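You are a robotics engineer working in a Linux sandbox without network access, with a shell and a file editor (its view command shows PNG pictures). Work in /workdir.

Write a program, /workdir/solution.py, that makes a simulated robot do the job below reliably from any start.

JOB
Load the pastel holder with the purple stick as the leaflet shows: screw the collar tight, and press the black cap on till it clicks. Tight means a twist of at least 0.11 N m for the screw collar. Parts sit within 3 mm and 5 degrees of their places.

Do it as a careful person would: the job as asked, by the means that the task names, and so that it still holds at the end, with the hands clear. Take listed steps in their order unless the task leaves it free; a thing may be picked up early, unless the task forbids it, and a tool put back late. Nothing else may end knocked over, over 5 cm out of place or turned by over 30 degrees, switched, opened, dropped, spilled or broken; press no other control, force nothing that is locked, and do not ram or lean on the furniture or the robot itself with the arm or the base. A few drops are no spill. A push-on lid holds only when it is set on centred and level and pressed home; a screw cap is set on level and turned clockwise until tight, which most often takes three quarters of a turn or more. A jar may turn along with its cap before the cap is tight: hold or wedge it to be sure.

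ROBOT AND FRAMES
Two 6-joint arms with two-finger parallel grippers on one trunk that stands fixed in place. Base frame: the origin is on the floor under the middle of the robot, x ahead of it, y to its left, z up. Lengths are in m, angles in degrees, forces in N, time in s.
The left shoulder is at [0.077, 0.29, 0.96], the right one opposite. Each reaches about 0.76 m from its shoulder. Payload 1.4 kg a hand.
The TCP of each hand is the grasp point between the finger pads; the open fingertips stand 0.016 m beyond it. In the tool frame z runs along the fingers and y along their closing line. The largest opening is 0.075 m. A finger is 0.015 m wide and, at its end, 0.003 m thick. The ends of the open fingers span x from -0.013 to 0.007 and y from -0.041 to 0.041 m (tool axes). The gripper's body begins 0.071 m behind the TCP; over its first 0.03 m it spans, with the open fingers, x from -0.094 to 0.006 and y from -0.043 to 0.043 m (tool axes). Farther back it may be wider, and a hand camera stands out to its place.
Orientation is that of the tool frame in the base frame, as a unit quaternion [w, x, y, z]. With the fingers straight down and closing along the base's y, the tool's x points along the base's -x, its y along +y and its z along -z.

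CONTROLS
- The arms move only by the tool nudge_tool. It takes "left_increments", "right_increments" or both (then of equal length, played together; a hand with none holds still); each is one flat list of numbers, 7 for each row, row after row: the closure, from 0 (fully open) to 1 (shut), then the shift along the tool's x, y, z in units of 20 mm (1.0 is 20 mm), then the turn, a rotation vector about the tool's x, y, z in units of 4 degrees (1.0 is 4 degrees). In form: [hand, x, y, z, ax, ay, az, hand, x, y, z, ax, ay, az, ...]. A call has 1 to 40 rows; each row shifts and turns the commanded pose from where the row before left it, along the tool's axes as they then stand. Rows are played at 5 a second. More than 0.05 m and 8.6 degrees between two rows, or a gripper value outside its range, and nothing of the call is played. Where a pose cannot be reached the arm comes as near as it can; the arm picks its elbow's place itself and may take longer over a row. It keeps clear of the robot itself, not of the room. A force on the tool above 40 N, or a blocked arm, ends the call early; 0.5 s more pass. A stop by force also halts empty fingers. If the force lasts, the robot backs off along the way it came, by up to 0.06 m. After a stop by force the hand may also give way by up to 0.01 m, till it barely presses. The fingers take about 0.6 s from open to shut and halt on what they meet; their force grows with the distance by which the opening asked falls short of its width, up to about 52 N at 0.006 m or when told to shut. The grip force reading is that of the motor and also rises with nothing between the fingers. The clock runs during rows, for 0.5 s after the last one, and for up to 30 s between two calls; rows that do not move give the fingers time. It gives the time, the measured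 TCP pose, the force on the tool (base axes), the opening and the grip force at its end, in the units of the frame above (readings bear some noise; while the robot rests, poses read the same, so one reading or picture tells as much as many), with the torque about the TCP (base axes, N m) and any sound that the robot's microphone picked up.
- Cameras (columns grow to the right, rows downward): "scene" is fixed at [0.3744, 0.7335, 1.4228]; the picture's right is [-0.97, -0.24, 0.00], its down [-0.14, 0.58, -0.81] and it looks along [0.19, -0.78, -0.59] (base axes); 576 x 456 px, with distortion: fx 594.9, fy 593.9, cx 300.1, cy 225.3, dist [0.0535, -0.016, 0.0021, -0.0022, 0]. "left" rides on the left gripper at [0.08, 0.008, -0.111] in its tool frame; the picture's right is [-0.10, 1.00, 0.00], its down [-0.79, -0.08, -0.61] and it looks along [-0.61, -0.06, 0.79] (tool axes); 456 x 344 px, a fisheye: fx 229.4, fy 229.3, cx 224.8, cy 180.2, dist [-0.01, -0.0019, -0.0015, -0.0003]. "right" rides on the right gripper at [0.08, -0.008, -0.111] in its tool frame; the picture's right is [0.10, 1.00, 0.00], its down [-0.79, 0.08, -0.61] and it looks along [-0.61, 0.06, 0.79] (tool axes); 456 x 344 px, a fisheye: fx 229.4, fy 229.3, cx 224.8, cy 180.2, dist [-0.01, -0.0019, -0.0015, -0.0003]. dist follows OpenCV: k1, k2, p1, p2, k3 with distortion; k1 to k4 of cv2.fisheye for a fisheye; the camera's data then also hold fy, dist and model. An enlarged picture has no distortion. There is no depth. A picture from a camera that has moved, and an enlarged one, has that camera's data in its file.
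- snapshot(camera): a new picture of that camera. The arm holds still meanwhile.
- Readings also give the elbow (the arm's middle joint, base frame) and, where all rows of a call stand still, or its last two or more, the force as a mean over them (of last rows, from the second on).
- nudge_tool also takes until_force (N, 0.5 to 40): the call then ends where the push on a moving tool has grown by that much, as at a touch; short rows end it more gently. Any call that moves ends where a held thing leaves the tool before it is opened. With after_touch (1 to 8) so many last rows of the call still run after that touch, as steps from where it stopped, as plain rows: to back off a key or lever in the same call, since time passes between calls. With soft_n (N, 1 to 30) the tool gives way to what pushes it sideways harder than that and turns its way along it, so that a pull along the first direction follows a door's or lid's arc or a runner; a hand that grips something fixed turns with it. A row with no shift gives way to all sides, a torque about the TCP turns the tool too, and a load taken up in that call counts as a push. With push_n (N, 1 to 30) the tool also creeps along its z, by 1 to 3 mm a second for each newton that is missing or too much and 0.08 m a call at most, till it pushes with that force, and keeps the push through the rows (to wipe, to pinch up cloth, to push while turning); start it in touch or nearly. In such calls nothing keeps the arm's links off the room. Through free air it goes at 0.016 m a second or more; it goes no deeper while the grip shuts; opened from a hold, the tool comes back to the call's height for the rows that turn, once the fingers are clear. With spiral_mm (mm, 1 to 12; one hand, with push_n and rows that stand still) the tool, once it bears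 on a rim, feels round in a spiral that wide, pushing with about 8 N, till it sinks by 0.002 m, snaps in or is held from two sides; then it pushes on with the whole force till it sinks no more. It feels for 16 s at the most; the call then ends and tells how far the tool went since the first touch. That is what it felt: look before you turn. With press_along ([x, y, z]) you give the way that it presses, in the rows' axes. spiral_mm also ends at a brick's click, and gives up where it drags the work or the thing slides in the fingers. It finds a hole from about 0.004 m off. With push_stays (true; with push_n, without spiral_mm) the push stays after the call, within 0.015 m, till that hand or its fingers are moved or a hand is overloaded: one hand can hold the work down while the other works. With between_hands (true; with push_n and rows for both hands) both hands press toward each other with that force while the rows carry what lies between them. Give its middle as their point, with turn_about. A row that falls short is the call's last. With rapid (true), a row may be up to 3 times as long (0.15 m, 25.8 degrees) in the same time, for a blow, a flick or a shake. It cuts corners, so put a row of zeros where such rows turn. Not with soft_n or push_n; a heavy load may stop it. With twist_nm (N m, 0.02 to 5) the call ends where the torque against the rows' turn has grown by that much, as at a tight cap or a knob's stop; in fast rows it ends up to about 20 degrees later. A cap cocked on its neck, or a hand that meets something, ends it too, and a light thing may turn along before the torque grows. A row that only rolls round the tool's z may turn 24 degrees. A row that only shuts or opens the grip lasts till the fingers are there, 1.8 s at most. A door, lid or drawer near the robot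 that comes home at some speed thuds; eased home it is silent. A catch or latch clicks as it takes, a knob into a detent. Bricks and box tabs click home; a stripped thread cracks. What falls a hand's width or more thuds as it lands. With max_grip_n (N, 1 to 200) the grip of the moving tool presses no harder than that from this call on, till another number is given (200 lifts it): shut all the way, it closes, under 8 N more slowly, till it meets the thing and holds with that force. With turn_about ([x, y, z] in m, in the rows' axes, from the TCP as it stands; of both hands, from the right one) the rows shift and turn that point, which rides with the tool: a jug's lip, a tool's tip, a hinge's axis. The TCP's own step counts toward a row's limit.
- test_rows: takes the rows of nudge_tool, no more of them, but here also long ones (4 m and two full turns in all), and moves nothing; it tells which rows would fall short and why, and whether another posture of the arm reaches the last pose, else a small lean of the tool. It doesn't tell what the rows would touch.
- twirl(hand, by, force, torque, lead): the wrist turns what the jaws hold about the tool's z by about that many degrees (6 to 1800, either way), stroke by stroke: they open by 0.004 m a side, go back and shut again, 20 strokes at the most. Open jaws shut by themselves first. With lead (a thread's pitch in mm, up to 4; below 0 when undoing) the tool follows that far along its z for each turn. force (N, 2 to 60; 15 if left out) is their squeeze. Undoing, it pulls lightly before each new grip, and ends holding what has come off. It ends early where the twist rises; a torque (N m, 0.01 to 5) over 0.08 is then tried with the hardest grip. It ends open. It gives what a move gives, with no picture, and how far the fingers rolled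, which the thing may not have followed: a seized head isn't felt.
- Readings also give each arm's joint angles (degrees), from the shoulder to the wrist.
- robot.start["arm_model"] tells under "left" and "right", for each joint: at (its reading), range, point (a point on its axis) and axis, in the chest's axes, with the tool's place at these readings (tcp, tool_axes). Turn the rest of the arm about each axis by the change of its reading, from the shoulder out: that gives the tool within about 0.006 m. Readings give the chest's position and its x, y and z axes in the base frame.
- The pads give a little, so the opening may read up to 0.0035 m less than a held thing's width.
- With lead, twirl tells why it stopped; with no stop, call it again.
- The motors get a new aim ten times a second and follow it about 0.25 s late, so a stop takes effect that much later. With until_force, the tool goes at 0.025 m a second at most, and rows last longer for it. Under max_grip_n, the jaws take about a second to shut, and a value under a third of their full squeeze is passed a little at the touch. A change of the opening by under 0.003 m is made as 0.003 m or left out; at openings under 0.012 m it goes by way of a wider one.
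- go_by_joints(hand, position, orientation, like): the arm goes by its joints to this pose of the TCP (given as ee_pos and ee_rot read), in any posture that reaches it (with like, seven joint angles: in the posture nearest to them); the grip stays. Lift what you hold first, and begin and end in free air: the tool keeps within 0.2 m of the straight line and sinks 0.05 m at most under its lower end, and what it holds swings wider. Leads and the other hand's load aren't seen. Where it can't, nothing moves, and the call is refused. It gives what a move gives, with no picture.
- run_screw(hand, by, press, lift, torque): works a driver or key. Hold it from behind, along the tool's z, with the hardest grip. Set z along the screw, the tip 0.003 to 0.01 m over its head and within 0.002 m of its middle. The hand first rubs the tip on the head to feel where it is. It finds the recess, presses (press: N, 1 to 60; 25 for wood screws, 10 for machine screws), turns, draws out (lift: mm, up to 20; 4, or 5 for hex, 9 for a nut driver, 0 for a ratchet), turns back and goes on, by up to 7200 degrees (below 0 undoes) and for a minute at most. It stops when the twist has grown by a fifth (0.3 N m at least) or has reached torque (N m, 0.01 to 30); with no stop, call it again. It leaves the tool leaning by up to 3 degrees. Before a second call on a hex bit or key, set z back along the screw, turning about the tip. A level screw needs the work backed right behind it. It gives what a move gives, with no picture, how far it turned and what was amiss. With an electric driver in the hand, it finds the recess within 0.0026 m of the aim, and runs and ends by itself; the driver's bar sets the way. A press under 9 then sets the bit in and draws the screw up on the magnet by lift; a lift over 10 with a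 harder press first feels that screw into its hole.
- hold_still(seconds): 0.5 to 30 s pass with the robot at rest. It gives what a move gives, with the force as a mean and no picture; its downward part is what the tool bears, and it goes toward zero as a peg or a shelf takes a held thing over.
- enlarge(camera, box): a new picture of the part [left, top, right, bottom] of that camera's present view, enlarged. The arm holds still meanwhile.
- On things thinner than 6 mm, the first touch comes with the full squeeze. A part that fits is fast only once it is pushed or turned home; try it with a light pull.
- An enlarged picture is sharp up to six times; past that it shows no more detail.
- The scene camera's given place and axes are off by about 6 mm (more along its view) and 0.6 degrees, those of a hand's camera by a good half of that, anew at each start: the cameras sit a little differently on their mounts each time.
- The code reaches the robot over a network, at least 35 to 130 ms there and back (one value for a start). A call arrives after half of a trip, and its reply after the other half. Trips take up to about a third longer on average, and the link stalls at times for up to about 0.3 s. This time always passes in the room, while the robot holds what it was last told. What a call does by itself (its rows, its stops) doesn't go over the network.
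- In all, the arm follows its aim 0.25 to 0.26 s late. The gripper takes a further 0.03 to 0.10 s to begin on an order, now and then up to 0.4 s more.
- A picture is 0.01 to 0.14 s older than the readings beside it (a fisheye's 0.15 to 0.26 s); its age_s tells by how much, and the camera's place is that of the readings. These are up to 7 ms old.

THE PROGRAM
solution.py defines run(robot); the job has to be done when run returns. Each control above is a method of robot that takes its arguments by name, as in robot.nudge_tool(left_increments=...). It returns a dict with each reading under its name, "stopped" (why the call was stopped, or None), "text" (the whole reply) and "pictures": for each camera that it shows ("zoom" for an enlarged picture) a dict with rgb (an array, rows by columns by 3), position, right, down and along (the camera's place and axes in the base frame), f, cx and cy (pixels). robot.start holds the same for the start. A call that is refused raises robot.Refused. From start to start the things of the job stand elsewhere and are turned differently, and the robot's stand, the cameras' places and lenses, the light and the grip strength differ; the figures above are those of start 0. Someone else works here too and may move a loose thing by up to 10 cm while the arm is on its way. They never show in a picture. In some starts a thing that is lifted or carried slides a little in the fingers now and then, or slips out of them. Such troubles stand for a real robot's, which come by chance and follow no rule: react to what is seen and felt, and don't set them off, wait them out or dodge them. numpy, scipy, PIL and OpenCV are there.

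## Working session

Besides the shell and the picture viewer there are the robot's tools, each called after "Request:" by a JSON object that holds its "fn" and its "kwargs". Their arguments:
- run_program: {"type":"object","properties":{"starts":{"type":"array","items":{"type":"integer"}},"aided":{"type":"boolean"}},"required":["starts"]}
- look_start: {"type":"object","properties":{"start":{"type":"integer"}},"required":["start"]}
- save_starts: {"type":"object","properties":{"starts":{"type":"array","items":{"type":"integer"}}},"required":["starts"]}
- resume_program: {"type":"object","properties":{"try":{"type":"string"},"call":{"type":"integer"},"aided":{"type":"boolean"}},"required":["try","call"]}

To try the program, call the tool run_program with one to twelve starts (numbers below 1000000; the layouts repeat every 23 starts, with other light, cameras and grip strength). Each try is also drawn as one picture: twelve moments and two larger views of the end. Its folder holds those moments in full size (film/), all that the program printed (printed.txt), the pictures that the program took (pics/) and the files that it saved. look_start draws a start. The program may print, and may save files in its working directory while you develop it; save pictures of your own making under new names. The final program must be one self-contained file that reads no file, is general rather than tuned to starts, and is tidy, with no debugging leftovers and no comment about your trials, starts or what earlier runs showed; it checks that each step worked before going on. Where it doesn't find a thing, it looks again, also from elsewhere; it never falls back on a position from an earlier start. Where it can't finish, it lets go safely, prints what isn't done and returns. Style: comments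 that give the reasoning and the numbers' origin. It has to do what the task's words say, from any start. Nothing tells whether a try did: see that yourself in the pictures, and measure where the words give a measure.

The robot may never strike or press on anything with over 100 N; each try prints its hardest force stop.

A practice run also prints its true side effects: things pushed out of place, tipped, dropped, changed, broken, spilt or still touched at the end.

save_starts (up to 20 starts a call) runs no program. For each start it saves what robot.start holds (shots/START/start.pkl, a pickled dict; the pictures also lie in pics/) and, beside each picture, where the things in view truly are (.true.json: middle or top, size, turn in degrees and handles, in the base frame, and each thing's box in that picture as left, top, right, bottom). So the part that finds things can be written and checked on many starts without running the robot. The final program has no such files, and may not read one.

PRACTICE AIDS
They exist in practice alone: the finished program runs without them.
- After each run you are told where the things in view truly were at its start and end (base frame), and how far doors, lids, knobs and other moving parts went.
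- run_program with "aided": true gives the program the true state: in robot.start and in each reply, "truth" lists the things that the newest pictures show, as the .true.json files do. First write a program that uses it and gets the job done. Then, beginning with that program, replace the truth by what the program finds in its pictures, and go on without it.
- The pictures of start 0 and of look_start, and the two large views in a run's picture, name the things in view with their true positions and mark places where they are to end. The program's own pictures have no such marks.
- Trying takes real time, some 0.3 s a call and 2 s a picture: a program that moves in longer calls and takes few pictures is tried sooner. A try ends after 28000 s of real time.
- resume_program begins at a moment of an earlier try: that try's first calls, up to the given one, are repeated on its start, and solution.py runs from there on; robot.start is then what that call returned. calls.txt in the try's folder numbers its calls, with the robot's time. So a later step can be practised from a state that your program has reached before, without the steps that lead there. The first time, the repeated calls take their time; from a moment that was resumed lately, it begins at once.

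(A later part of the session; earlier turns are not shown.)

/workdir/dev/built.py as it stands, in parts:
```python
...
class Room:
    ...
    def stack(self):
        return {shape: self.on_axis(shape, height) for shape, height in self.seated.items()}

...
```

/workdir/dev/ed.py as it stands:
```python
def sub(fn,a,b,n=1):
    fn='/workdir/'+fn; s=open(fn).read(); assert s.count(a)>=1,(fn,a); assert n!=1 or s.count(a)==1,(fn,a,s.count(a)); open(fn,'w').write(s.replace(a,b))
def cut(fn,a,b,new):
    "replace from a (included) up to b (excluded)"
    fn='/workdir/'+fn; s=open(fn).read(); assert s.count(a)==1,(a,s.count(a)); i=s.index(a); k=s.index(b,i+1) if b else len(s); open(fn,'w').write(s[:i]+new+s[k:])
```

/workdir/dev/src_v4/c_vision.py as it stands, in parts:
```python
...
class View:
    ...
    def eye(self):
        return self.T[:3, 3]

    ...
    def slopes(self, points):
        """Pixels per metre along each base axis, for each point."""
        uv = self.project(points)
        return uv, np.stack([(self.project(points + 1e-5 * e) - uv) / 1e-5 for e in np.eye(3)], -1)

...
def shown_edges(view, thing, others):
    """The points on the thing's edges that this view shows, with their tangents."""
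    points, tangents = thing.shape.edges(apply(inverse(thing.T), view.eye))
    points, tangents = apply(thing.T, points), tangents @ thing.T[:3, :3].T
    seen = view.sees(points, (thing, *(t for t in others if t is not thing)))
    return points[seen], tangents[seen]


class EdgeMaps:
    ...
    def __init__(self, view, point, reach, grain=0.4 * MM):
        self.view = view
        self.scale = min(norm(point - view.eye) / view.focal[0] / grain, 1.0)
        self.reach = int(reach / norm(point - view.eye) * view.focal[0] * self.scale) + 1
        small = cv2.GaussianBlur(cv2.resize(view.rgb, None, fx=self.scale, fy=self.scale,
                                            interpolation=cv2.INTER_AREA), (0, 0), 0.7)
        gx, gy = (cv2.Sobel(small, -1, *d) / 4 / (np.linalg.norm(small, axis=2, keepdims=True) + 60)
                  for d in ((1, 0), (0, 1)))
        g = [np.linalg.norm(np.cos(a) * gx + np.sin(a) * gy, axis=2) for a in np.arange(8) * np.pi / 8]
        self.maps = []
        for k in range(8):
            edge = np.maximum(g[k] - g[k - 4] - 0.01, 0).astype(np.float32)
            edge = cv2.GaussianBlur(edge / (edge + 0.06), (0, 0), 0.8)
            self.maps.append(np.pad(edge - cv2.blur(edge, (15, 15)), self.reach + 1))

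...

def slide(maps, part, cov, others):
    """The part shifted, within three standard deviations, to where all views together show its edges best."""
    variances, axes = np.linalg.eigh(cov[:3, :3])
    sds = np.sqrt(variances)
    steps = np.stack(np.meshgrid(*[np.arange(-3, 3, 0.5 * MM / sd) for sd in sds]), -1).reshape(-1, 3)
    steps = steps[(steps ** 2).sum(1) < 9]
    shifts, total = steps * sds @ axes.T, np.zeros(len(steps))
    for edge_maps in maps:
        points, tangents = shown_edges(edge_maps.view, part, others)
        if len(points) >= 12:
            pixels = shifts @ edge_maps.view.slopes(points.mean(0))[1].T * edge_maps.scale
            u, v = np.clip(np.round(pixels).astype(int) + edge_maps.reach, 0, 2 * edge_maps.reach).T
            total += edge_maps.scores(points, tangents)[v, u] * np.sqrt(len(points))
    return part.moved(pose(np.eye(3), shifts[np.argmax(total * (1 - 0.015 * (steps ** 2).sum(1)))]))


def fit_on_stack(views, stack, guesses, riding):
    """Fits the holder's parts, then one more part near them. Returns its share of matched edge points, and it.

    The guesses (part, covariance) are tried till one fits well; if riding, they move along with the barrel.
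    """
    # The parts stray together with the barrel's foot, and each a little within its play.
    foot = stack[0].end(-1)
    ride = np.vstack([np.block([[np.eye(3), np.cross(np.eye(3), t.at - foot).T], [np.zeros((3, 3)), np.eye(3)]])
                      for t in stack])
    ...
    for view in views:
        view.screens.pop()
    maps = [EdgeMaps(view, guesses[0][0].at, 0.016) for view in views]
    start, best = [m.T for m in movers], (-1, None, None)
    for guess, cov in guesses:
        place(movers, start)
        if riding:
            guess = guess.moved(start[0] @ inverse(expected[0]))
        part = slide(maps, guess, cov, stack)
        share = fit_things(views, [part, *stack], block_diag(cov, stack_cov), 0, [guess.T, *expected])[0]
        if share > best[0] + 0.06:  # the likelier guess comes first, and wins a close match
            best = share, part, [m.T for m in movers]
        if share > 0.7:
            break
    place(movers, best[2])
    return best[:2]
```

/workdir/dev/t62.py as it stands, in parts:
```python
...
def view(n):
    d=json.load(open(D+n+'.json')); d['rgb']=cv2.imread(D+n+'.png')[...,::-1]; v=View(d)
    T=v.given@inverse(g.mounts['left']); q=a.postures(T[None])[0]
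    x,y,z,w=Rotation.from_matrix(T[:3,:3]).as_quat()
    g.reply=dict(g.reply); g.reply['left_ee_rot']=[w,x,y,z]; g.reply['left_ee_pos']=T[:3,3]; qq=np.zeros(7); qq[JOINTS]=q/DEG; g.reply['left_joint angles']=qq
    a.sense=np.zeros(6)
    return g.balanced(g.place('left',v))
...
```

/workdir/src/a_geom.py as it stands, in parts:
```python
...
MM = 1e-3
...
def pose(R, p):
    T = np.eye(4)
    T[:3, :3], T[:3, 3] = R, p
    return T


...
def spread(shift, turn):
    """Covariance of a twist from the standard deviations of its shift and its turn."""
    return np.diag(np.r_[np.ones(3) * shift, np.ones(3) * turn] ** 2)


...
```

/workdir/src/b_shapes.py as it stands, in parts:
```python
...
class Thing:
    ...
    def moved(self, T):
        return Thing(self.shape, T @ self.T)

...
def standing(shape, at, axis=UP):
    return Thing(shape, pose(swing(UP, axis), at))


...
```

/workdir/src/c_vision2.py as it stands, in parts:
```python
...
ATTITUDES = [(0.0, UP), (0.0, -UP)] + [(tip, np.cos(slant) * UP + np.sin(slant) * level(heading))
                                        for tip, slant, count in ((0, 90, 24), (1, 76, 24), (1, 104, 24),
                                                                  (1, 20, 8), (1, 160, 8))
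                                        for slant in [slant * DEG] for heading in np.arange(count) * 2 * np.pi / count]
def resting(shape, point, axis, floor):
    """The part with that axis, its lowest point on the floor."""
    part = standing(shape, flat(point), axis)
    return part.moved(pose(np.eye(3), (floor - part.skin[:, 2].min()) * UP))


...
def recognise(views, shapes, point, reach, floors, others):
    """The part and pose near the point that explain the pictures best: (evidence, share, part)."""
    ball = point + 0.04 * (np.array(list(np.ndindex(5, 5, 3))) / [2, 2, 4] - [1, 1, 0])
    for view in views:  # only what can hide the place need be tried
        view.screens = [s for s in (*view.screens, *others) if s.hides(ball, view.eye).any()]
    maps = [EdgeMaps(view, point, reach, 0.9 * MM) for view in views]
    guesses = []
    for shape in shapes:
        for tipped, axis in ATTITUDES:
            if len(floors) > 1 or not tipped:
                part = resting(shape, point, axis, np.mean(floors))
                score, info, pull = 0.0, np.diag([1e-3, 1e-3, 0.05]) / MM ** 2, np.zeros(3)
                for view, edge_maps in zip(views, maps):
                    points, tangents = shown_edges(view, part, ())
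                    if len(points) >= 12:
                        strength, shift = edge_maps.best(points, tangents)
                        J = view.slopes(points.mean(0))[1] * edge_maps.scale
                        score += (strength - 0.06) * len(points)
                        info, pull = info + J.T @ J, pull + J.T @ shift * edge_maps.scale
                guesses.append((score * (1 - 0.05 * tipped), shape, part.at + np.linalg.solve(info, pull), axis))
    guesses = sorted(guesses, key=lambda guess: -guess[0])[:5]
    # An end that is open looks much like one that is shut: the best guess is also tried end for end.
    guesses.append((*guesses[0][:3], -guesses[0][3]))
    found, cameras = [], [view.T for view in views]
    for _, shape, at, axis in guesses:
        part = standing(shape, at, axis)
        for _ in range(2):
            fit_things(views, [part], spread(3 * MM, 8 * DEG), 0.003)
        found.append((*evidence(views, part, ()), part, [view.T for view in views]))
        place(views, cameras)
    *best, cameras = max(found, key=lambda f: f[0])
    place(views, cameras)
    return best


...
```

View /workdir/dev/out/m.png

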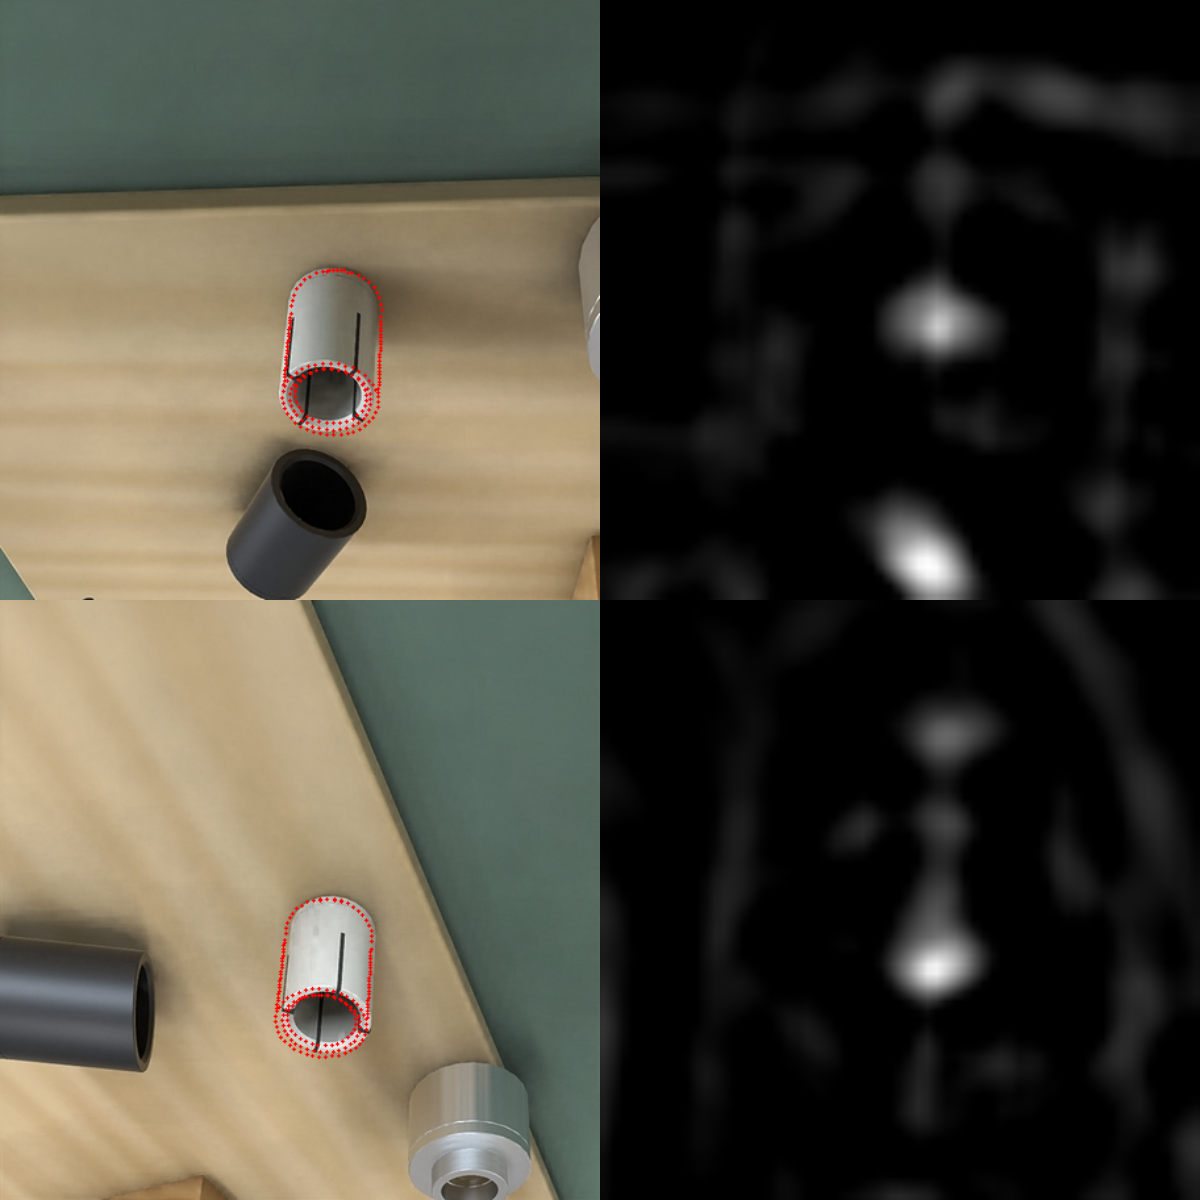

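```bash
cd /workdir && cp -r src dev/src_v5 && cat src/e_plan.py && cat src/g_job.py
```

```text
# ---------------------------------------------------------------- planning

# How high on each part its wall may be held (m from its middle); the first height is the best.
HOLD_HEIGHTS = {COLLET: (0.008, -0.006), STICK: (0.016, -0.016), COLLAR: (-0.002, -0.010), CAP: (0.002, 0.012, -0.012)}
PAD = 0.008       # the part's axis passes this far beyond the TCP, half way to the fingertips
SHALLOW = 0.012   # or this far, where the fingertips have no room beside it
SPARE = 0.018     # the fingers come with this much more opening than the part is wide
LEANS = np.radians(np.arange(-135, 136, 7.5))
SPINS = np.radians(np.arange(0, 360, 10))


def grasp_pose(height, lean, spin, depth=PAD):
    """The tool in the part's frame."""
    return pose(tool_axes(spin, lean), height * UP) @ pose(np.eye(3), -depth * UP)


def span(shape, grasp):
    """How wide the part is between the fingers."""
    return 2 * np.where(np.abs(grasp[..., 2, 1]) > 0.7, shape.half, shape.radius)


def grasp_table(shape):
    """A row of grasps is one way to hold the part; along it the hand goes round the part's axis.

    Also gives each row a cost for a less sure hold. The last rows pinch the part's ends, high
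    enough to have the rim of an open end on the pad.
    """
    rows = [(grasp_pose(height, lean, 0, depth), 0.4 * (k > 0) + 0.4 * (depth > PAD))
            for k, height in enumerate(HOLD_HEIGHTS[shape]) for depth in (PAD, SHALLOW) for lean in LEANS]
    rows += [(grasp_pose(0, 90 * DEG, 0, shape.radius + 0.001) @ pose(rot(roll * UP), np.zeros(3)), 0.5)
             for roll in (-90 * DEG, 90 * DEG)]
    return (np.array([[pose(rot(spin * UP), np.zeros(3)) @ grasp for spin in SPINS] for grasp, _ in rows]),
            np.array([cost for _, cost in rows]))


GRASPS, HOLD_COSTS = ({shape: grasp_table(shape)[k] for shape in HOLD_HEIGHTS} for k in (0, 1))


def way_out(T):
    """The way off a part: between back along the fingers and straight up."""
    return unit(1.5 * UP - T[..., :3, 2])


def pose_costs(arm, poses, opening, obstacles, ways, least=2 * MM):
    """The cost of each tool pose, by the arm's strain and the hand's clearance there and on its ways out."""
    costs = np.zeros(len(poses))
    stations = [poses.copy() for _ in range(3)]
    for station, distance in zip(stations, (0, 0.02, 0.04)):
        station[:, :3, 3] += distance * ways
        costs = np.maximum(costs, arm.strain(station))
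    solids = hand_solids(opening)
    tips, rest = solids[:2], solids[2:]
    for station, share in zip(stations, (1, 0, 0)):
        for group, needed, ample in ((rest, 6 * MM, 16 * MM), (tips, least, least + 4 * MM)):
            costs[costs > 1] = np.inf
            live = np.isfinite(costs)
            if live.any():
                gaps = clearance(station[live], group, obstacles)
                tightness = np.maximum(ample - gaps, 0) / (ample - needed)
                costs[live] += np.where(gaps < needed, np.inf, share * 0.3 * tightness)
    return costs


def grasp_costs(arm, part, obstacles, rows, upward=False):
    """The cost of each grasp on the part where it is; only the rows that are marked are tried."""
    grasps = GRASPS[part.shape]
    table, widths = np.full(grasps.shape[:2], np.inf), span(part.shape, grasps)
    for width in np.unique(widths[rows]):
        chosen = rows[:, None] & (widths == width)
        poses = part.T @ grasps[chosen]
        costs = pose_costs(arm, poses, width + SPARE, obstacles, UP if upward else way_out(poses))
        # A tilted closing line drags the part along its support. Across the arm it is placed best.
        across = np.cross(UP, unit(flat(part.at - arm.base)))
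        table[chosen] = costs + (poses[:, 2, 1] / np.sin(35 * DEG)) ** 2 + 0.1 * (1 - poses[:, :3, 1] @ across)
    return table


def sight_costs(arm, shape):
    """The cost of each grasp on the upright part for what the two hands' cameras then see of its lower end.

    The own camera must look at it from the side, best with the hand leaning by 40 degrees over
    the camera. The hand must come from its own side, so that the other can look on from the other.
    """
    grasps = GRASPS[shape]
    sight = -shape.half * UP - (grasps @ arm.rig.mounts[arm.hand][:, 3])[..., :3]
    across = arm.side * np.arctan2(sight[..., 1], sight[..., 0])
    off = (np.arctan2(-grasps[..., 2, 0], -grasps[..., 2, 2]) - 40 * DEG) / (52 * DEG)
    costs = 0.6 * off ** 2 + 0.3 * np.maximum(across + 30 * DEG, 0) ** 2
    return np.where((np.abs(off) < 1) & (across < 25 * DEG), costs, np.inf)


def route(arm, goal, solids, obstacles, unknown):
    """Joint angles on a clear way to the goal: both ends are raised by the shoulder as far as needed.

    unknown is the space in which things may stand unseen; the way keeps out of it where it can.
    """
    start, end = arm.read_joints(), arm.joints_for(goal)
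    if end is None:
        raise Trouble(f'the {arm.hand} arm cannot reach {goal[:3, 3].round(3)}')
    back = np.eye(6)[1] * np.sign(arm.forward(start)[1][2, 1])
    pace = np.array([3.5, 3.5, 4, 6, 6, 7]) * DEG
    best = None
    for first, second in sorted(np.ndindex(5, 5), key=sum):
        corners = [start, start + back * first * 7 * DEG, end + back * second * 7 * DEG, end]
        path = [q for a, b in zip(corners, corners[1:])
                for q in np.linspace(a, b, 1 + int(np.ceil(np.abs((b - a) / pace).max())))[1:]]
        fine = np.array([start, *path])
        fine = np.stack([fine[:-1], (fine[:-1] + fine[1:]) / 2], 1).reshape(-1, 6)
        poses = np.array([twisted(arm.forward(q)[0], arm.error(q, arm.sense)) for q in (*fine, end)])
        shortfall, count = 0.0, np.arange(len(poses))
        for group, margin in (([unknown], 0.005), (obstacles, 0.025)):
            # The arm strays by up to 2 cm under way; near its ends the way may be as tight as they are.
            gaps = clearance(poses, solids, group)
            wanted = np.minimum(margin, np.minimum(gaps[0] + 0.002 * count, gaps[-1] + 0.002 * count[::-1]))
            shortfall += max((wanted - gaps).max(), 0)
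        if best is None or shortfall < best[0] - 0.002:
            best = shortfall, path, gaps.min() - min(gaps[0], gaps[-1], 0.008)
        if shortfall < 0.001:
            break
    if best[2] < -0.001:
        raise Trouble(f'the {arm.hand} arm finds no clear way to {goal[:3, 3].round(3)}')
    return best[1] or [end]


def viewpoint(arm, point, obstacles, unknown, heading, distance, dip):
    """A tool pose whose camera sees the point from about this heading, distance and dip, well clear of all."""
    poses, costs = [], []
    for turn in np.radians(np.arange(-90, 91, 15)):
        for further in (0, 0.03, 0.06, 0.1):
            for steeper in max(35 * DEG - dip, 0) + np.radians([-20, -10, 0, 10, 20]):  # 15 degrees at least
                for above in np.radians([10, 25]):  # how far above the picture's middle, clear of the fingers
                    sight = np.cos(dip + steeper) * level(heading + turn) - np.sin(dip + steeper) * UP
                    R = tool_axes(heading + turn, 52 * DEG - (dip + steeper) + above)
                    poses.append(pose(R, point - (distance + further) * sight - R @ arm.rig.mounts[arm.hand][:3, 3]))
                    costs.append(abs(turn) + 8 * further + abs(steeper) + 0.3 * above)
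    poses = np.array(poses)
    costs = np.array(costs) + np.where(arm.strain(poses) < 0.8, arm.strain(poses), np.inf)
    order = [i for i in np.argsort(costs) if np.isfinite(costs[i])]
    for i in order:
        eye = apply(poses[i], arm.rig.mounts[arm.hand][:3, 3])
        if (clearance(poses[i:i + 1], hand_solids(OPEN), obstacles)[0] > 0.03
                and clearance(poses[i:i + 1], hand_solids(OPEN), [unknown])[0] > 0.015
                and not any(o.hides(point[None], eye)[0] for o in obstacles if o.gap(point) > 0.012)):
            return poses[i]
    return None


# ---------------------------------------------------------------- the job

# Where each part's close fit begins: its height on the part, the part whose top it meets there,
# and how nearly it is aimed at that: about half of what the gap and the chamfers allow.
FITS = {COLLET: (-0.014, BARREL, 0.7 * MM), STICK: (-0.0275, COLLET, 0.6 * MM),
        COLLAR: (0.0045, STICK, 0.45 * MM), CAP: (-0.018, COLLAR, 0.5 * MM)}
GRIP_FORCE = {COLLET: 20, STICK: 12, COLLAR: 25, CAP: 20}
PITCH_OF_THREAD = 1.5 * MM
WIDE = 0.060  # the opening with which the fingers come to the holder
TIGHT = 0.25  # N m as read: the 0.11 that is asked, up to 0.1 for the wrist's own friction, and a margin


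class Job(Room):
    """The steps of the job."""

    def __init__(self, robot):
        super().__init__(robot)
        self.offered = set()  # the parts that were last taken to the holder
        self.tries = 0

    # ------------------------------------------------------------ planning

    def plan(self, part, may_insert=True):
        """(cost, arm, grasp on the part, grasp where it goes, None or the part where it is laid down).

        A part goes straight into the holder if one grasp serves at both ends. Else it is first laid
        down on a free spot, turned so that the next grasp will.
        """
        shape, arms = part.shape, list(self.arms.values())
        obstacles, grasps = self.things(shape), GRASPS[shape]
        # To go in, a hold must keep the shut fingers off the holder till the part is 7 mm from its seat.
        seat = self.on_axis(shape, RESTS[shape] + 0.007)
        under = [self.on_axis(s, SEATS[s]) for s in (BARREL, *PARTS[:PARTS.index(shape)])]
        fitting = ((clearance(seat.T @ grasps[:, 0], hand_solids(2 * shape.radius), under) > 1.5 * MM)
                   & (np.abs(grasps[:, 0, 2, 1]) < 0.7))
        puts = np.array([1.5 * grasp_costs(arm, seat, self.around(shape), fitting, upward=True)
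                         + sight_costs(arm, shape) for arm in arms])
        takes = np.array([grasp_costs(arm, part, obstacles, np.ones(len(grasps), bool)) for arm in arms])

        def best(takes, goals):
            total = takes.min(2) + goals.min(2) + HOLD_COSTS[shape]
            a, k = np.unravel_index(total.argmin(), total.shape)
            return total[a, k], arms[a], grasps[k, takes[a, k].argmin()], grasps[k, goals[a, k].argmin()]

        plans = [(*best(takes, puts + (0 if may_insert else np.inf)), None)]
        if plans[0][0] > 1.6:
            useful = np.isfinite(takes.min(2)) | np.isfinite(puts.min(2))
            for rest in self.resting_places(shape, obstacles):
                lays = np.array([grasp_costs(arm, rest, obstacles, rows) for arm, rows in zip(arms, useful)])
                cost, *plan = best(takes, lays)
                rolls = 0.3 * (rest.axis[2] < 0.5)
                plans.append((cost + 1.0 + rolls + 2 * min(best(lays, puts)[0], 3), *plan, rest))
        return min(plans, key=lambda plan: plan[0])

    def resting_places(self, shape, obstacles):
        """The part upright and lying in each direction, on the free spot that is easiest for each arm."""
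        spots = apply(self.rig.board, grid([-0.08, -0.06, -0.03, 0.0], np.arange(-0.18, 0.19, 0.02), 0).reshape(-1, 3))
        room = np.min([o.gap(spots + 0.01 * UP) for o in obstacles[1:]], 0)
        for arm in self.arms.values():
            reach = np.linalg.norm((spots - arm.base)[:, :2], axis=1)
            spot = spots[np.argmin(np.abs(reach - 0.36) + 8 * np.maximum(0.06 - room, 0))]
            for axis in (UP, *(level(heading) for heading in np.radians(np.arange(0, 360, 45)))):
                yield resting(shape, spot, axis, BOARD_Z)

    # ------------------------------------------------------------ taking and laying down

    def take(self, arm, part, grasp):
        shape = part.shape
        T = part.T @ grasp
        self.park(self.other(arm))
        arm.closure = 1 - (span(shape, grasp) + SPARE) / OPEN
        self.travel(arm, shifted(T, 0.045 * way_out(T)))
        self.orient(arm.hand)
        for distance in (0.03, 0.008):  # a second look, for it may be moved while the hand is on its way
            found = self.confirm(arm, part)
            if found is None or norm(found.at - part.at) > 0.012 or angle(found.axis, part.axis) > 12 * DEG:
                del self.loose[shape]
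                raise Trouble(f'the {shape.name} is no longer where it was')
            T = shifted(turned(T, swing(part.axis, found.axis), part.at), found.at - part.at)
            part = self.loose[shape] = found
            arm.move(shifted(T, distance * way_out(T)), step=0.008)
        arm.aim(PAD * UP, apply(T, PAD * UP), 1.0 * MM)
        arm.sink(PAD * UP, apply(T, PAD * UP)[2])
        del self.loose[shape]
        arm.grip(0, GRIP_FORCE[shape], rows=6)
        held = part.moved(inverse(arm.tool()))
        # The pads have centred it and set it square to the closing line.
        square = np.array([1, 0, 1]) if abs(held.axis[1]) < 0.7 else np.array([0, 1, 0])
        self.held[arm] = standing(shape, held.at * [1, 0, 1], held.axis * square)
        self.check_hold(arm)
        arm.back_off(0.04 * UP)

    def check_hold(self, arm):
        if not self.holds(arm):
            raise Trouble(f'the {self.held[arm].shape.name} is not in the fingers')

    def let_go(self, arm):
        self.held.pop(arm, None)
        width = arm.opening
        if arm.closure == 1 and width > 5 * MM:
            arm.grip(width + 0.008, rows=2)
            arm.grip(width + SPARE, rows=1)
        arm.back_off(0.05 * way_out(arm.tool()))

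    def holding_pose(self, arm, near, point, goal, axis):
        """The tool pose, turned like near, that has the held part along the axis and a point of it at the goal."""
        T = turned(near, swing(self.held[arm].moved(near).axis, axis), near[:3, 3])
        return shifted(T, goal - apply(T, point))

    def lay(self, arm, rest, grasp):
        middle = self.held[arm].at
        T = self.holding_pose(arm, rest.T @ grasp, middle, rest.at, rest.axis)
        self.travel(arm, shifted(T, 0.04 * UP))
        self.orient(arm.hand)
        self.check_hold(arm)
        arm.move(shifted(T, 0.008 * UP), step=0.006)
        arm.sink(middle, rest.at[2] - 0.5 * MM)
        self.let_go(arm)
        self.offered.discard(rest.shape)
        self.laid[rest.shape] = rest.at

    def lay_aside(self, arm):
        """Lays the held part, if there is one, down in whichever way is easiest."""
        if not self.holds(arm):
            return
        held = self.held[arm]
        shape, obstacles = held.shape, self.things()
        # The row of grasps that is most like the present hold has the same axis and middle in the tool frame.
        in_hand = np.linalg.inv(GRASPS[shape][:, 0])
        row = np.argmin(np.linalg.norm(in_hand[:, :3, 2] - held.axis, axis=1)
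                        + 10 * np.linalg.norm(in_hand[:, :3, 3] - held.at, axis=1))
        costs = [(grasp_costs(arm, rest, obstacles, np.arange(len(in_hand)) == row)[row], rest)
                 for rest in self.resting_places(shape, obstacles)]
        spins, rest = min(costs, key=lambda option: option[0].min())
        self.lay(arm, rest, GRASPS[shape][row, spins.argmin()])

    def withdraw(self, arm):
        arm.relax()
        if self.holds(arm):
            arm.back_off(0.04 * UP)
        elif arm in self.held or arm.tool()[2, 3] < 0.93:
            self.let_go(arm)

    def recover(self):
        """After a mishap: lays down what is still held, from afar if it fails from here, and takes both hands away."""
        for arm in sorted(self.arms.values(), key=self.holds):
            for step in (self.withdraw, self.lay_aside, self.park, self.lay_aside, self.park):
                try:
                    step(arm)
                except Trouble as trouble:
                    print(trouble)

    # ------------------------------------------------------------ putting in

    def insert(self, arm, grasp):
        """Sets the held part in or on the holder and lets go."""
        shape = self.held[arm].shape
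        near = self.on_axis(shape, SEATS[shape]).T @ grasp
        height, mate, play = FITS[shape]
        stack = self.stack()
        top = max(stack.values(), key=lambda part: part.end(1)[2])

        def hover(gap):
            return self.holding_pose(arm, near, self.held[arm].end(-1), top.end(1) + gap * UP, UP)

        self.rig.sounds.clear()
        self.travel(arm, hover(0.028))
        self.orient(arm.hand)
        self.watch(arm, stack[mate].end(1))
        aims = misses = unseen = 0
        for _ in range(20):
            self.check_hold(arm)
            unseen = 0 if self.gauge(arm, stack) else unseen + 1
            if unseen > 1:
                raise Trouble(f'the {shape.name} is not seen as it should be in the fingers')
            held, tool = self.held[arm], arm.tool()
            if held.moved(tool).axis[2] < 0:
                raise Trouble(f'the {shape.name} is upside down')
            tip, mouth = held.at + height * held.axis, stack[mate].end(1)
            above = apply(tool, held.end(-1))[2] - top.end(1)[2]
            if above > 0.02 or angle(held.moved(tool).axis, UP) > (3 if above > 0 else 6) * DEG:
                arm.move(shifted(tool, max(0.008 - above, 0) * UP), hover(0.012), step=0.004)
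            elif shape in (COLLAR, CAP) and above > 0:  # these first pass over the stick, with 4 mm of room or more
                arm.aim(held.end(-1), top.end(1), 1.2 * MM)
                arm.sink(held.end(-1), top.end(1)[2] - 0.003)
                arm.move(self.holding_pose(arm, near, tip, mouth + 0.006 * UP, UP), step=0.003)
            elif aims < 2 and arm.miss(tip, mouth) > (1.2 + 0.4 * aims) * play:
                arm.aim(tip, mouth, play)
                aims += 1
            else:
                if misses > 1:  # the measurement itself may be off: feel round it
                    arm.aim(tip, mouth + 1.5 * play * level(2.2 * misses), 0.35 * MM)
                if arm.sink(tip, mouth[2] - 0.005) < 2 * MM:
                    break
                arm.rise(0.006)
                aims, misses = 0, misses + 1
        else:
            raise Trouble(f'the {shape.name} does not go on')
        # On down, till it is nearly seated or the fingers nearly touch the holder.
        T = self.holding_pose(arm, near, held.at, flat(mouth) + (stack[BARREL].at[2] + RESTS[shape]) * UP, UP)
        for gap in np.arange(1 * MM, arm.tool()[2, 3] - T[2, 3] - 1 * MM, 1 * MM):
            if clearance(shifted(T, gap * UP)[None], hand_solids(arm.opening), stack.values())[0] > 1.5 * MM:
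                arm.move(shifted(T, gap * UP), step=0.003)
                break
        self.let_go(arm)

    def sits(self, shape):
        """Looks whether the part sits in its place. One that sits wrongly is noted, to be taken off again."""
        for afresh in (False, True):
            part, height = self.seat_of(shape, afresh)
            if part is not None and height < RESTS[shape] + 2 * MM and part.axis[2] > 0:
                self.seated[shape] = RESTS[shape]
                return True
        self.seated.pop(shape, None)
        if part is not None:
            self.loose[shape] = part
        return False

    def shift(self, shape, may_insert):
        """Takes the part and puts it in the holder or on a better spot."""
        part = self.find(shape)
        cost, arm, grasp, goal_grasp, rest = self.plan(part, may_insert)
        if not np.isfinite(cost):
            del self.loose[shape]
            raise Trouble(f'no hand can take the {shape.name} where it is')
        self.take(arm, part, grasp)
        if rest is None:
            self.offered.add(shape)
            self.insert(arm, goal_grasp)
        else:
            self.lay(arm, rest, goal_grasp)
            self.find(shape)

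    def fit(self, shape):
        """Takes the part from wherever it is into the holder."""
        while not (shape in self.offered and shape not in self.loose and self.sits(shape)):
            self.count_try()
            self.track_board()
            self.shift(shape, True)

    def make_room(self):
        """Moves those parts to a free spot that the holder would hem in once it has grown."""
        for index, shape in enumerate(PARTS):
            if shape in self.loose and index > 0:
                now = self.loose, self.seated
                self.loose = {s: part for s, part in self.loose.items() if s in PARTS[index:]}
                self.seated = {s: SEATS[s] for s in (BARREL, *PARTS[:index])}
                later = self.plan(self.loose[shape])[0]
                self.loose, self.seated = now
                if not np.isfinite(later) and np.isfinite(self.plan(self.loose[shape], False)[0]):
                    self.shift(shape, False)

    # ------------------------------------------------------------ screwing and pressing

    def hold_on(self, shape, heading, lean):
        """The tool where it holds a part that is on the holder."""
        return self.stack()[shape].T @ grasp_pose(HOLD_HEIGHTS[shape][0], lean, heading)

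    def approach(self, arm, T):
        """Brings the open hand near a pose at the holder, and checks there where it truly is."""
        self.park(self.other(arm))
        arm.closure = 1 - WIDE / OPEN
        self.travel(arm, shifted(T, 0.045 * way_out(T)))
        self.orient(arm.hand)

    def sweep(self, leans, most):
        """The arm and lean that can turn the collar farthest, with the first and last heading."""
        headings = np.radians(np.arange(110, -111, -5))
        options = []
        for arm in self.arms.values():
            for lean in leans:
                poses = np.array([self.hold_on(COLLAR, heading, lean) for heading in headings])
                costs = pose_costs(arm, poses, WIDE, self.around(), way_out(poses))
                for first, last in zip(*np.triu_indices(len(headings), 3)):
                    turn = headings[first] - headings[last]
                    if turn <= most + DEG:
                        cost = 0.3 * costs[first:last + 1].max() - turn
                        options.append((cost, arm, lean, headings[first], headings[last]))
        cost, *best = min(options, key=lambda option: option[0])
        if not np.isfinite(cost):
            raise Trouble('no hand can turn the collar')
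        return best

    def screw(self):
        """Runs the collar down, stroke by stroke. The barrel is loose in its socket: a push on the
        collar keeps it from turning along.
        """
        arm, lean, first, last = self.sweep(np.radians([35, 45]), 115 * DEG)
        arc = [self.hold_on(COLLAR, heading, lean) for heading in np.arange(first, last - DEG, -5 * DEG)]
        self.approach(arm, arc[-1])
        self.approach(arm, arc[0])
        left = self.seated[COLLAR] - SEATS[COLLAR]
        strokes = int(np.ceil(1.08 * left / PITCH_OF_THREAD * 2 * np.pi / (first - last)))
        push = wrench(arc[0], PAD * UP, -9 * UP)
        for stroke in range(strokes):
            arm.move(*(arc[::-1] if stroke else arc[:1]), turn=7 * DEG)
            arm.grip(0, 200, rows=2)
            arm.press(push, 0.25, 1)
            arm.follow(arm.line(*arc[1:], turn=6 * DEG), push)
            arm.press(push, 0.75, 0)
            arm.grip(WIDE, rows=1)
            self.seated[COLLAR] -= left / strokes
        self.let_go(arm)

    def tighten(self, wedge):
        """Jams the barrel in its socket by tipping it, and turns in small steps. True once the collar resists.

        It is tipped sideways, where the joints' friction swallows least of the push. With 4 N to
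        each N m, the side force and the moment just cancel at the soft wrist.
        """
        arm, lean, first, last = self.sweep(np.radians([30, 35, 40]), 60 * DEG)
        T, ahead = self.hold_on(COLLAR, first, lean), level(first)
        self.approach(arm, T)
        arm.move(T, step=0.008)
        arm.grip(0, 200, rows=2)
        push = wrench(T, PAD * UP, 4 * ahead - 12 * UP + 4 * wedge * np.cross(UP, ahead), -wedge * ahead)
        arm.press(push, 0.15, 0.6)
        for _ in range(2):
            arm.press(push, 1, 1)
        twists = [0.0, 0.0]
        while min(twists[-2:]) < TIGHT and 5 * DEG * len(twists) < first - last + 12 * DEG:
            wedged = arm.tool()
            middle = apply(wedged, PAD * UP)
            axis = unit(middle - self.stack()[BARREL].end(-1))
            arm.follow(arm.line(turned(wedged, rot(-5 * DEG * axis), middle), turn=1.7 * DEG), push)
            twists.append(arm.reading('ft_torque')[2])
        arm.press(push, 0.75, 0)
        arm.grip(WIDE, rows=1)
        self.let_go(arm)
        return min(twists[-2:]) >= TIGHT

    def fasten(self):
        """Sets the collar on and screws it, till it is felt to be tight and seen to be down."""
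        while True:
            self.count_try()
            if COLLAR not in self.seated:
                self.fit(COLLAR)
            self.track_board()
            if self.seated[COLLAR] > SEATS[COLLAR] + 0.1 * MM:
                self.screw()
            tight = any(self.tighten(wedge) for wedge in (1.2, 1.5))
            height = self.seat_of(COLLAR, False)[1] or self.seat_of(COLLAR, True)[1]
            if height is None:
                del self.seated[COLLAR]
                raise Trouble('the collar is not seen on the barrel')
            if tight and height < SEATS[COLLAR] + 0.8 * MM:
                self.seated[COLLAR] = SEATS[COLLAR]
                return
            self.seated[COLLAR] = np.clip(height, SEATS[COLLAR] + 0.5 * MM, RESTS[COLLAR])

    def clicked(self):
        return any('snap' in sound or 'click' in sound for sound in self.rig.sounds)

    def press_cap(self):
        """Holds the cap by its wall and presses it down, harder and harder, till it clicks."""
        options = [(arm, self.hold_on(CAP, azimuth(self.stack()[CAP].at - arm.base), lean))
                   for lean in np.radians(np.arange(10, 55, 5)) for arm in self.arms.values()]
        # The more upright the hand, the less its soft wrist gives way.
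        costs = [pose_costs(arm, T[None], WIDE, self.around(), way_out(T))[0] + 2 * angle(T[:3, 2], -UP)
                 for arm, T in options]
        if not np.isfinite(min(costs)):
            raise Trouble('no hand can press the cap')
        arm, T = options[np.argmin(costs)]
        self.approach(arm, T)
        arm.move(T, step=0.006)
        arm.grip(0, 30, rows=5)
        # What would bend the wrist by over 6 degrees if pressed straight down goes along the fingers.
        most = 6 * DEG * STIFFNESS[PITCH] / abs(arm.rates(arm.read_joints(), PAD * UP)[2, PITCH])
        for force in range(6, 31, 3):  # push fits take 6 to 30 N
            down = min(force, most)
            push = wrench(T, PAD * UP, (force - down) * T[:3, 2] - down * UP)
            arm.press(push, 1, 1)
            if self.clicked():
                break
        arm.press(push, 0.75, 0)
        self.let_go(arm)

    def close(self):
        """Sets the cap on and presses it, till it has been heard to click."""
        while not (CAP in self.seated and self.clicked()):
            self.count_try()
            self.fit(CAP)
            self.track_board()
            self.press_cap()

    # ------------------------------------------------------------ the whole

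    def count_try(self):
        self.tries += 1
        if self.tries > 30:
            raise GiveUp('too much has gone wrong')

    def persist(self, step, *arguments):
        """Does the step, beginning anew after each mishap."""
        self.tries = 0
        while True:
            try:
                return step(*arguments)
            except Trouble as trouble:
                print(trouble)
                self.recover()
                self.count_try()


def run(robot):
    job = Job(robot)
    steps = [('finding the parts', job.find, COLLET),
             ('making room', job.make_room),
             ('putting the collet in', job.fit, COLLET),
             ('putting the purple stick in', job.fit, STICK),
             ('screwing the collar on tight', job.fasten),
             ('pressing the cap on', job.close)]
    try:
        job.locate_board()
    except Trouble as trouble:
        print(f'Nothing is done: {trouble}.')
        return
    try:
        while steps:
            job.persist(*steps[0][1:])
            steps.pop(0)
    except GiveUp as reason:
        print(f'Not done, as {reason}:', ', '.join(name for name, *_ in steps))
    job.recover()
```

```bash
cd /workdir/dev && for r in 036 039 041; do timeout 500 python3 t76.py $r 7; done 2>&1 | tee out/rec_old.txt
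```

```text
56 true: strength [ -5.8  84.1 121.3 159.2] cpu 1.2966400076557376
  036_start57/rec004 collet False -6 0.33 [-5.  -0.3  3.9] 1
  036_start63/rec006 collet True 50 0.49 [-2.7 -2.   0.8] 1
5 false: [('start63/rec007', 'collet', -67, np.float64(0.13)), ('start57/rec007', 'collar', -72, np.float64(0.2)), ('start57/rec005', 'collet', -86, np.float64(0.0)), ('start63/rec008', 'collet', -91, np.float64(0.01)), ('start57/rec008', 'collar', -142, np.float64(0.01))]
57 true: strength [ 37.5  80.  116.6 144.3] cpu 1.3226191791846151
  039_start67/rec004 collet True 37 0.46 [-3.3 -1.2  2.1] 1
8 false: [('start46/rec004', 'collet', 3, np.float64(0.4)), ('start60/rec007', 'collet', 1, np.float64(0.35)), ('start60/rec005', 'collet', -18, np.float64(0.29)), ('start67/rec007', 'collet', -64, np.float64(0.14)), ('start67/rec006', 'collet', -64, np.float64(0.14)), ('start60/rec004', 'collet', -82, np.float64(0.05)), ('start67/rec005', 'collet', -86, np.float64(0.01)), ('start60/rec006', 'collet', -87, np.float64(0.0))]
56 true: strength [-35.6  84.8 130.1 155.6] cpu 1.3633045705087719
  041_start77/rec009 collet True -36 0.23 [ 3.3 -3.1  9.3] 22
1 false: [('start77/rec010', 'collet', -53, np.float64(0.18))]
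```

```bash
cd /workdir/dev && cat ed.py && cat dbg.py | head -60 && python3 - <<'EOF'
from ed import *
sub('c_vision.py','''        self.view = view
        self.scale = min(''','''        self.view, self.grain = view, grain
        self.scale = min(''')
cut('c_vision.py','def slide(','def fit_on_stack','''def slide(maps, part, cov, others):
    """The part shifted, within three standard deviations, to where all views together show its edges best.

    Also gives how much stronger than by chance (0.06) the edges are there, summed over their points.
    """
    variances, axes = np.linalg.eigh(cov[:3, :3])
    sds = np.sqrt(variances)
    steps = np.stack(np.meshgrid(*[np.arange(-3, 3, 1.25 * maps[0].grain / sd) for sd in sds]), -1).reshape(-1, 3)
    steps = steps[(steps ** 2).sum(1) < 9]
    shifts, total, strength = steps * sds @ axes.T, np.zeros(len(steps)), np.zeros(len(steps))
    for edge_maps in maps:
        points, tangents = shown_edges(edge_maps.view, part, others)
        if len(points) >= 12:
            pixels = shifts @ edge_maps.view.slopes(points.mean(0))[1].T * edge_maps.scale
            u, v = np.clip(np.round(pixels).astype(int) + edge_maps.reach, 0, 2 * edge_maps.reach).T
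            scores = edge_maps.scores(points, tangents)[v, u]
            total += scores * np.sqrt(len(points))
            strength += (scores - 0.06) * len(points)
    best = np.argmax(total * (1 - 0.015 * (steps ** 2).sum(1)))
    return part.moved(pose(np.eye(3), shifts[best])), strength[best]


''')
sub('c_vision.py','part = slide(maps, guess, cov, stack)','part = slide(maps, guess, cov, stack)[0]')
cut('c_vision2.py','    guesses = []\n    for shape in shapes:','    found, cameras','''    # The views must agree on one place: in a single view, a neighbour may match the outline better.
    cov, guesses = spread([reach / 3, reach / 3, 2.5 * MM], 0), []
    for shape in shapes:
        for tipped, axis in ATTITUDES:
            if len(floors) > 1 or not tipped:
                part, strength = slide(maps, resting(shape, point, axis, np.mean(floors)), cov, ())
                guesses.append((strength * (1 - 0.05 * tipped), part))
    guesses = [part for _, part in sorted(guesses, key=lambda guess: -guess[0])[:5]]
    # An end that is open looks much like one that is shut: the best guess is also tried end for end.
    guesses.append(standing(guesses[0].shape, guesses[0].at, -guesses[0].axis))
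''')
sub('c_vision2.py','''    for _, shape, at, axis in guesses:
        part = standing(shape, at, axis)
''','''    for part in guesses:
''')
EOF
grep -n "def spread" -A6 ../src/a_geom.py; sed -n '/^def recognise/,/^def slit_vote/p' ../src/c_vision2.py
```

```text
def sub(fn,a,b,n=1):
    fn='/workdir/'+fn; s=open(fn).read(); assert s.count(a)>=1,(fn,a); assert n!=1 or s.count(a)==1,(fn,a,s.count(a)); open(fn,'w').write(s.replace(a,b))
def cut(fn,a,b,new):
    "replace from a (included) up to b (excluded)"
    fn='/workdir/'+fn; s=open(fn).read(); assert s.count(a)==1,(a,s.count(a)); i=s.index(a); k=s.index(b,i+1) if b else len(s); open(fn,'w').write(s[:i]+new+s[k:])
"""dev harness: concatenates src/*.py, logs calls, checkpoints"""
import glob,pickle,sys,time,os,numpy as np,cv2,copy,types,traceback
def load(src='/workdir/src'):
    m=types.ModuleType('sol'); sys.modules['sol']=m
    code=''.join(open(f).read()+'\n\n' for f in sorted(glob.glob(src+'/*.py')))
    fn='/tmp/sol_cat_%d.py'%os.getuid(); open(fn,'w').write(code)
    exec(compile(code,fn,'exec'),m.__dict__); return m
S=load(); globals().update({k:v for k,v in S.__dict__.items() if not k.startswith('__')})
np.set_printoptions(precision=1,suppress=True,linewidth=220)
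SHAPES=['BARREL','COLLET','STICK','COLLAR','CAP','BOARD','BLOCK','RACK','LEAFLET','FINGER_TIP','FINGER_ROOT','LINK','TRUNK']
NAMES={BARREL:'holder barrel',COLLET:'collet',STICK:'purple pastel stick',COLLAR:'screw collar',CAP:'holder cap'}
class PK(pickle.Pickler):
    def persistent_id(s,o):
        if isinstance(o,(Convex,Turned)):
            for n in SHAPES:
                if o is getattr(S,n): return n
            for i,h in enumerate(S.HAND):
                if o is h: return i
        if isinstance(o,Spy): return 'spy'
class UP_(pickle.Unpickler):
    def persistent_load(s,n): return None if n=='spy' else S.HAND[n] if isinstance(n,int) else getattr(S,n.replace('FOREARM','LINK'))
Thing.berth=0.0
def dump(o,fn):
    with open(fn,'wb') as f: PK(f).dump(o)
def undump(fn): return UP_(open(fn,'rb')).load()
class Spy:
    def __init__(s,robot,n=0):
        s.r=robot; s.start=robot.start; s.Refused=robot.Refused; s.n=n; s.f=open('log.txt','w'); s.truth={}; s.take(robot.start); s.quiet=False; s.k=0; s.t0=time.time()
    def take(s,r):
        for t in r.get('truth') or []: s.truth[t['name']]=t
    def p(s,*a): print(*a,file=s.f); s.f.flush()
    def __getattr__(s,name):
        def f(**kw):
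            r=getattr(s.r,name)(**kw); s.n+=1; s.take(r)
            if 't' in r and (not s.quiet or r['stopped']):
                hs=[h for h in('left','right') if h+'_increments' in kw or kw.get('hand')==h] or ['left','right']
                ex={k:v for k,v in r.items() if not k.startswith(('left_','right_','chest','left joints','right joints','stop')) and k not in('text','t','pictures','truth')}
                for h in hs: s.p('   #%d t%.0f %s%s'%(s.n,r['t'],h[0],'' if name=='nudge_tool' else ' '+name),np.array(r[h+'_ee_pos'])*1e3,'F',np.array(r.get(h+'_mean force',r[h+'_contact_force'])),'M',r[h+'_ft_torque'],'op %.0f/%.0f'%(r[h+'_opening']*1e3,r[h+'_grasp_force']),('STOP '+r['stopped']) if r['stopped'] else '',ex or '')
            return r
        return f
    def show(s,*names):
        s.p('   TRUE',*['%s %s y%d t%d |'%(n.split()[-1],np.array(t['centre'])*1e3,t.get('yaw',0),t.get('tilt',0)) for n,t in s.truth.items() if 'centre' in t and any(k in n for k in names)])
def draw(view,things,scale=1,others=(),color=(0,0,255)):
    im=cv2.resize(np.clip(view.rgb[...,::-1],0,255).astype(np.uint8),None,fx=scale,fy=scale,interpolation=cv2.INTER_CUBIC)
    for t in things:
        P,_=shown_edges(view,t,(*things,*others))
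        for u in view.project(P): cv2.circle(im,tuple(int(round(a*4)) for a in (u+.5)*scale-.5),3,color,-1,cv2.LINE_AA,2)
    return im
def wire(view,things,im=None,color=(0,255,255),scale=1):
    if im is None: im=cv2.resize(np.clip(view.rgb[...,::-1],0,255).astype(np.uint8),None,fx=scale,fy=scale,interpolation=cv2.INTER_CUBIC)
    for t in things:
        if not hasattr(t.shape,'corners'): continue
        C=t.shape.corners; on=np.abs(C@t.shape.planes[:,:3].T+t.shape.planes[:,3])<2e-5
        for i in range(len(C)):
            for j in range(i):
                if (on[i]&on[j]).sum()>=2:
                    u=(view.project(apply(t.T,np.linspace(C[i],C[j],8)))+.5)*scale-.5
                    if np.abs(u).max()<5000: cv2.polylines(im,[np.round(u*4).astype(np.int32)],False,color,1,cv2.LINE_AA,2)
    return im
def gam(im,g=0.55): return (255*(im/255.)**g).astype(np.uint8)
97:def spread(shift, turn):
98-    """Covariance of a twist from the standard deviations of its shift and its turn."""
99-    return np.diag(np.r_[np.ones(3) * shift, np.ones(3) * turn] ** 2)
100-
101-
102-def tool_axes(heading, lean, roll=0.0):
103-    """Fingers down, then leaned toward the heading; the camera is on the low side."""
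def recognise(views, shapes, point, reach, floors, others):
    """The part and pose near the point that explain the pictures best: (evidence, share, part)."""
    ball = point + 0.04 * (np.array(list(np.ndindex(5, 5, 3))) / [2, 2, 4] - [1, 1, 0])
    for view in views:  # only what can hide the place need be tried
        view.screens = [s for s in (*view.screens, *others) if s.hides(ball, view.eye).any()]
    maps = [EdgeMaps(view, point, reach, 0.9 * MM) for view in views]
    guesses = []
    for shape in shapes:
        for tipped, axis in ATTITUDES:
            if len(floors) > 1 or not tipped:
                part = resting(shape, point, axis, np.mean(floors))
                score, info, pull = 0.0, np.diag([1e-3, 1e-3, 0.05]) / MM ** 2, np.zeros(3)
                for view, edge_maps in zip(views, maps):
                    points, tangents = shown_edges(view, part, ())
                    if len(points) >= 12:
                        strength, shift = edge_maps.best(points, tangents)
                        J = view.slopes(points.mean(0))[1] * edge_maps.scale
                        score += (strength - 0.06) * len(points)
                        info, pull = info + J.T @ J, pull + J.T @ shift * edge_maps.scale
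                guesses.append((score * (1 - 0.05 * tipped), shape, part.at + np.linalg.solve(info, pull), axis))
    guesses = sorted(guesses, key=lambda guess: -guess[0])[:5]
    # An end that is open looks much like one that is shut: the best guess is also tried end for end.
    guesses.append((*guesses[0][:3], -guesses[0][3]))
    found, cameras = [], [view.T for view in views]
    for _, shape, at, axis in guesses:
        part = standing(shape, at, axis)
        for _ in range(2):
            fit_things(views, [part], spread(3 * MM, 8 * DEG), 0.003)
        found.append((*evidence(views, part, ()), part, [view.T for view in views]))
        place(views, cameras)
    *best, cameras = max(found, key=lambda f: f[0])
    place(views, cameras)
    return best


def slit_vote(view, collet):Traceback (most recent call last):
  File "<stdin>", line 2, in <module>
  File "/workdir/dev/ed.py", line 2, in sub
    fn='/workdir/'+fn; s=open(fn).read(); assert s.count(a)>=1,(fn,a); assert n!=1 or s.count(a)==1,(fn,a,s.count(a)); open(fn,'w').write(s.replace(a,b))
                         ~~~~^^^^
FileNotFoundError: [Errno 2] No such file or directory: '/workdir/c_vision.py'
```

```bash
cd /workdir/dev && python3 - <<'EOF'
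from ed import *
sub('src/c_vision.py','''        self.view = view
        self.scale = min(''','''        self.view, self.grain = view, grain
        self.scale = min(''')
cut('src/c_vision.py','def slide(','def fit_on_stack','''def slide(maps, part, cov, others):
    """The part shifted, within three standard deviations, to where all views together show its edges best.

    Also gives how much stronger than by chance (0.06) the edges are there, summed over their points.
    """
    variances, axes = np.linalg.eigh(cov[:3, :3])
    sds = np.sqrt(variances)
    steps = np.stack(np.meshgrid(*[np.arange(-3, 3, 1.25 * maps[0].grain / sd) for sd in sds]), -1).reshape(-1, 3)
    steps = steps[(steps ** 2).sum(1) < 9]
    shifts, total, strength = steps * sds @ axes.T, np.zeros(len(steps)), np.zeros(len(steps))
    for edge_maps in maps:
        points, tangents = shown_edges(edge_maps.view, part, others)
        if len(points) >= 12:
            pixels = shifts @ edge_maps.view.slopes(points.mean(0))[1].T * edge_maps.scale
            u, v = np.clip(np.round(pixels).astype(int) + edge_maps.reach, 0, 2 * edge_maps.reach).T
            scores = edge_maps.scores(points, tangents)[v, u]
            total += scores * np.sqrt(len(points))
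            strength += (scores - 0.06) * len(points)
    best = np.argmax(total * (1 - 0.015 * (steps ** 2).sum(1)))
    return part.moved(pose(np.eye(3), shifts[best])), strength[best]


''')
sub('src/c_vision.py','part = slide(maps, guess, cov, stack)','part = slide(maps, guess, cov, stack)[0]')
cut('src/c_vision2.py','    guesses = []\n    for shape in shapes:','    found, cameras','''    # The views must agree on one place: in a single view, a neighbour may match the outline better.
    cov, guesses = spread([reach / 3, reach / 3, 2.5 * MM], 0), []
    for shape in shapes:
        for tipped, axis in ATTITUDES:
            if len(floors) > 1 or not tipped:
                part, strength = slide(maps, resting(shape, point, axis, np.mean(floors)), cov, ())
                guesses.append((strength * (1 - 0.05 * tipped), part))
    guesses = [part for _, part in sorted(guesses, key=lambda guess: -guess[0])[:5]]
    # An end that is open looks much like one that is shut: the best guess is also tried end for end.
    guesses.append(standing(guesses[0].shape, guesses[0].at, -guesses[0].axis))
''')
sub('src/c_vision2.py','''    for _, shape, at, axis in guesses:
        part = standing(shape, at, axis)
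''','''    for part in guesses:
''')
EOF
for r in 036 039 041; do timeout 500 python3 t76.py $r 7; done 2>&1 | tee out/rec_new.txt
```

```text
56 true: strength [ 50.9  89.6 125.4 160.2] cpu 1.497726989262295
  036_start63/rec006 collet True 51 0.50 [-2.7 -2.   0.8] 1
5 false: [('start57/rec007', 'collar', 24, np.float64(0.41)), ('start63/rec007', 'collet', -69, np.float64(0.12)), ('start57/rec005', 'collet', -81, np.float64(0.02)), ('start63/rec008', 'collet', -89, np.float64(0.01)), ('start57/rec008', 'collar', -146, np.float64(0.0))]
57 true: strength [ 42.6  69.4 115.  145.3] cpu 1.493284131276923
  039_start56/rec081 cap True 43 0.47 [ 1.8 -0.8  0.5] 4
  039_start67/rec004 collet True 43 0.50 [-2.4 -0.7  0.5] 1
8 false: [('start46/rec004', 'collet', 6, np.float64(0.44)), ('start60/rec007', 'collet', 3, np.float64(0.36)), ('start67/rec007', 'collet', -13, np.float64(0.31)), ('start67/rec006', 'collet', -63, np.float64(0.15)), ('start60/rec005', 'collet', -72, np.float64(0.09)), ('start60/rec004', 'collet', -87, np.float64(0.0)), ('start67/rec005', 'collet', -89, np.float64(0.01)), ('start60/rec006', 'collet', -95, np.float64(0.0))]
56 true: strength [ 39.3  83.3 130.1 157.3] cpu 1.5209380369298249
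  041_start79/rec002 cap True 39 0.45 [-1.2  1.7  1.2] 2
1 false: [('start77/rec010', 'collet', -54, np.float64(0.17))]
```

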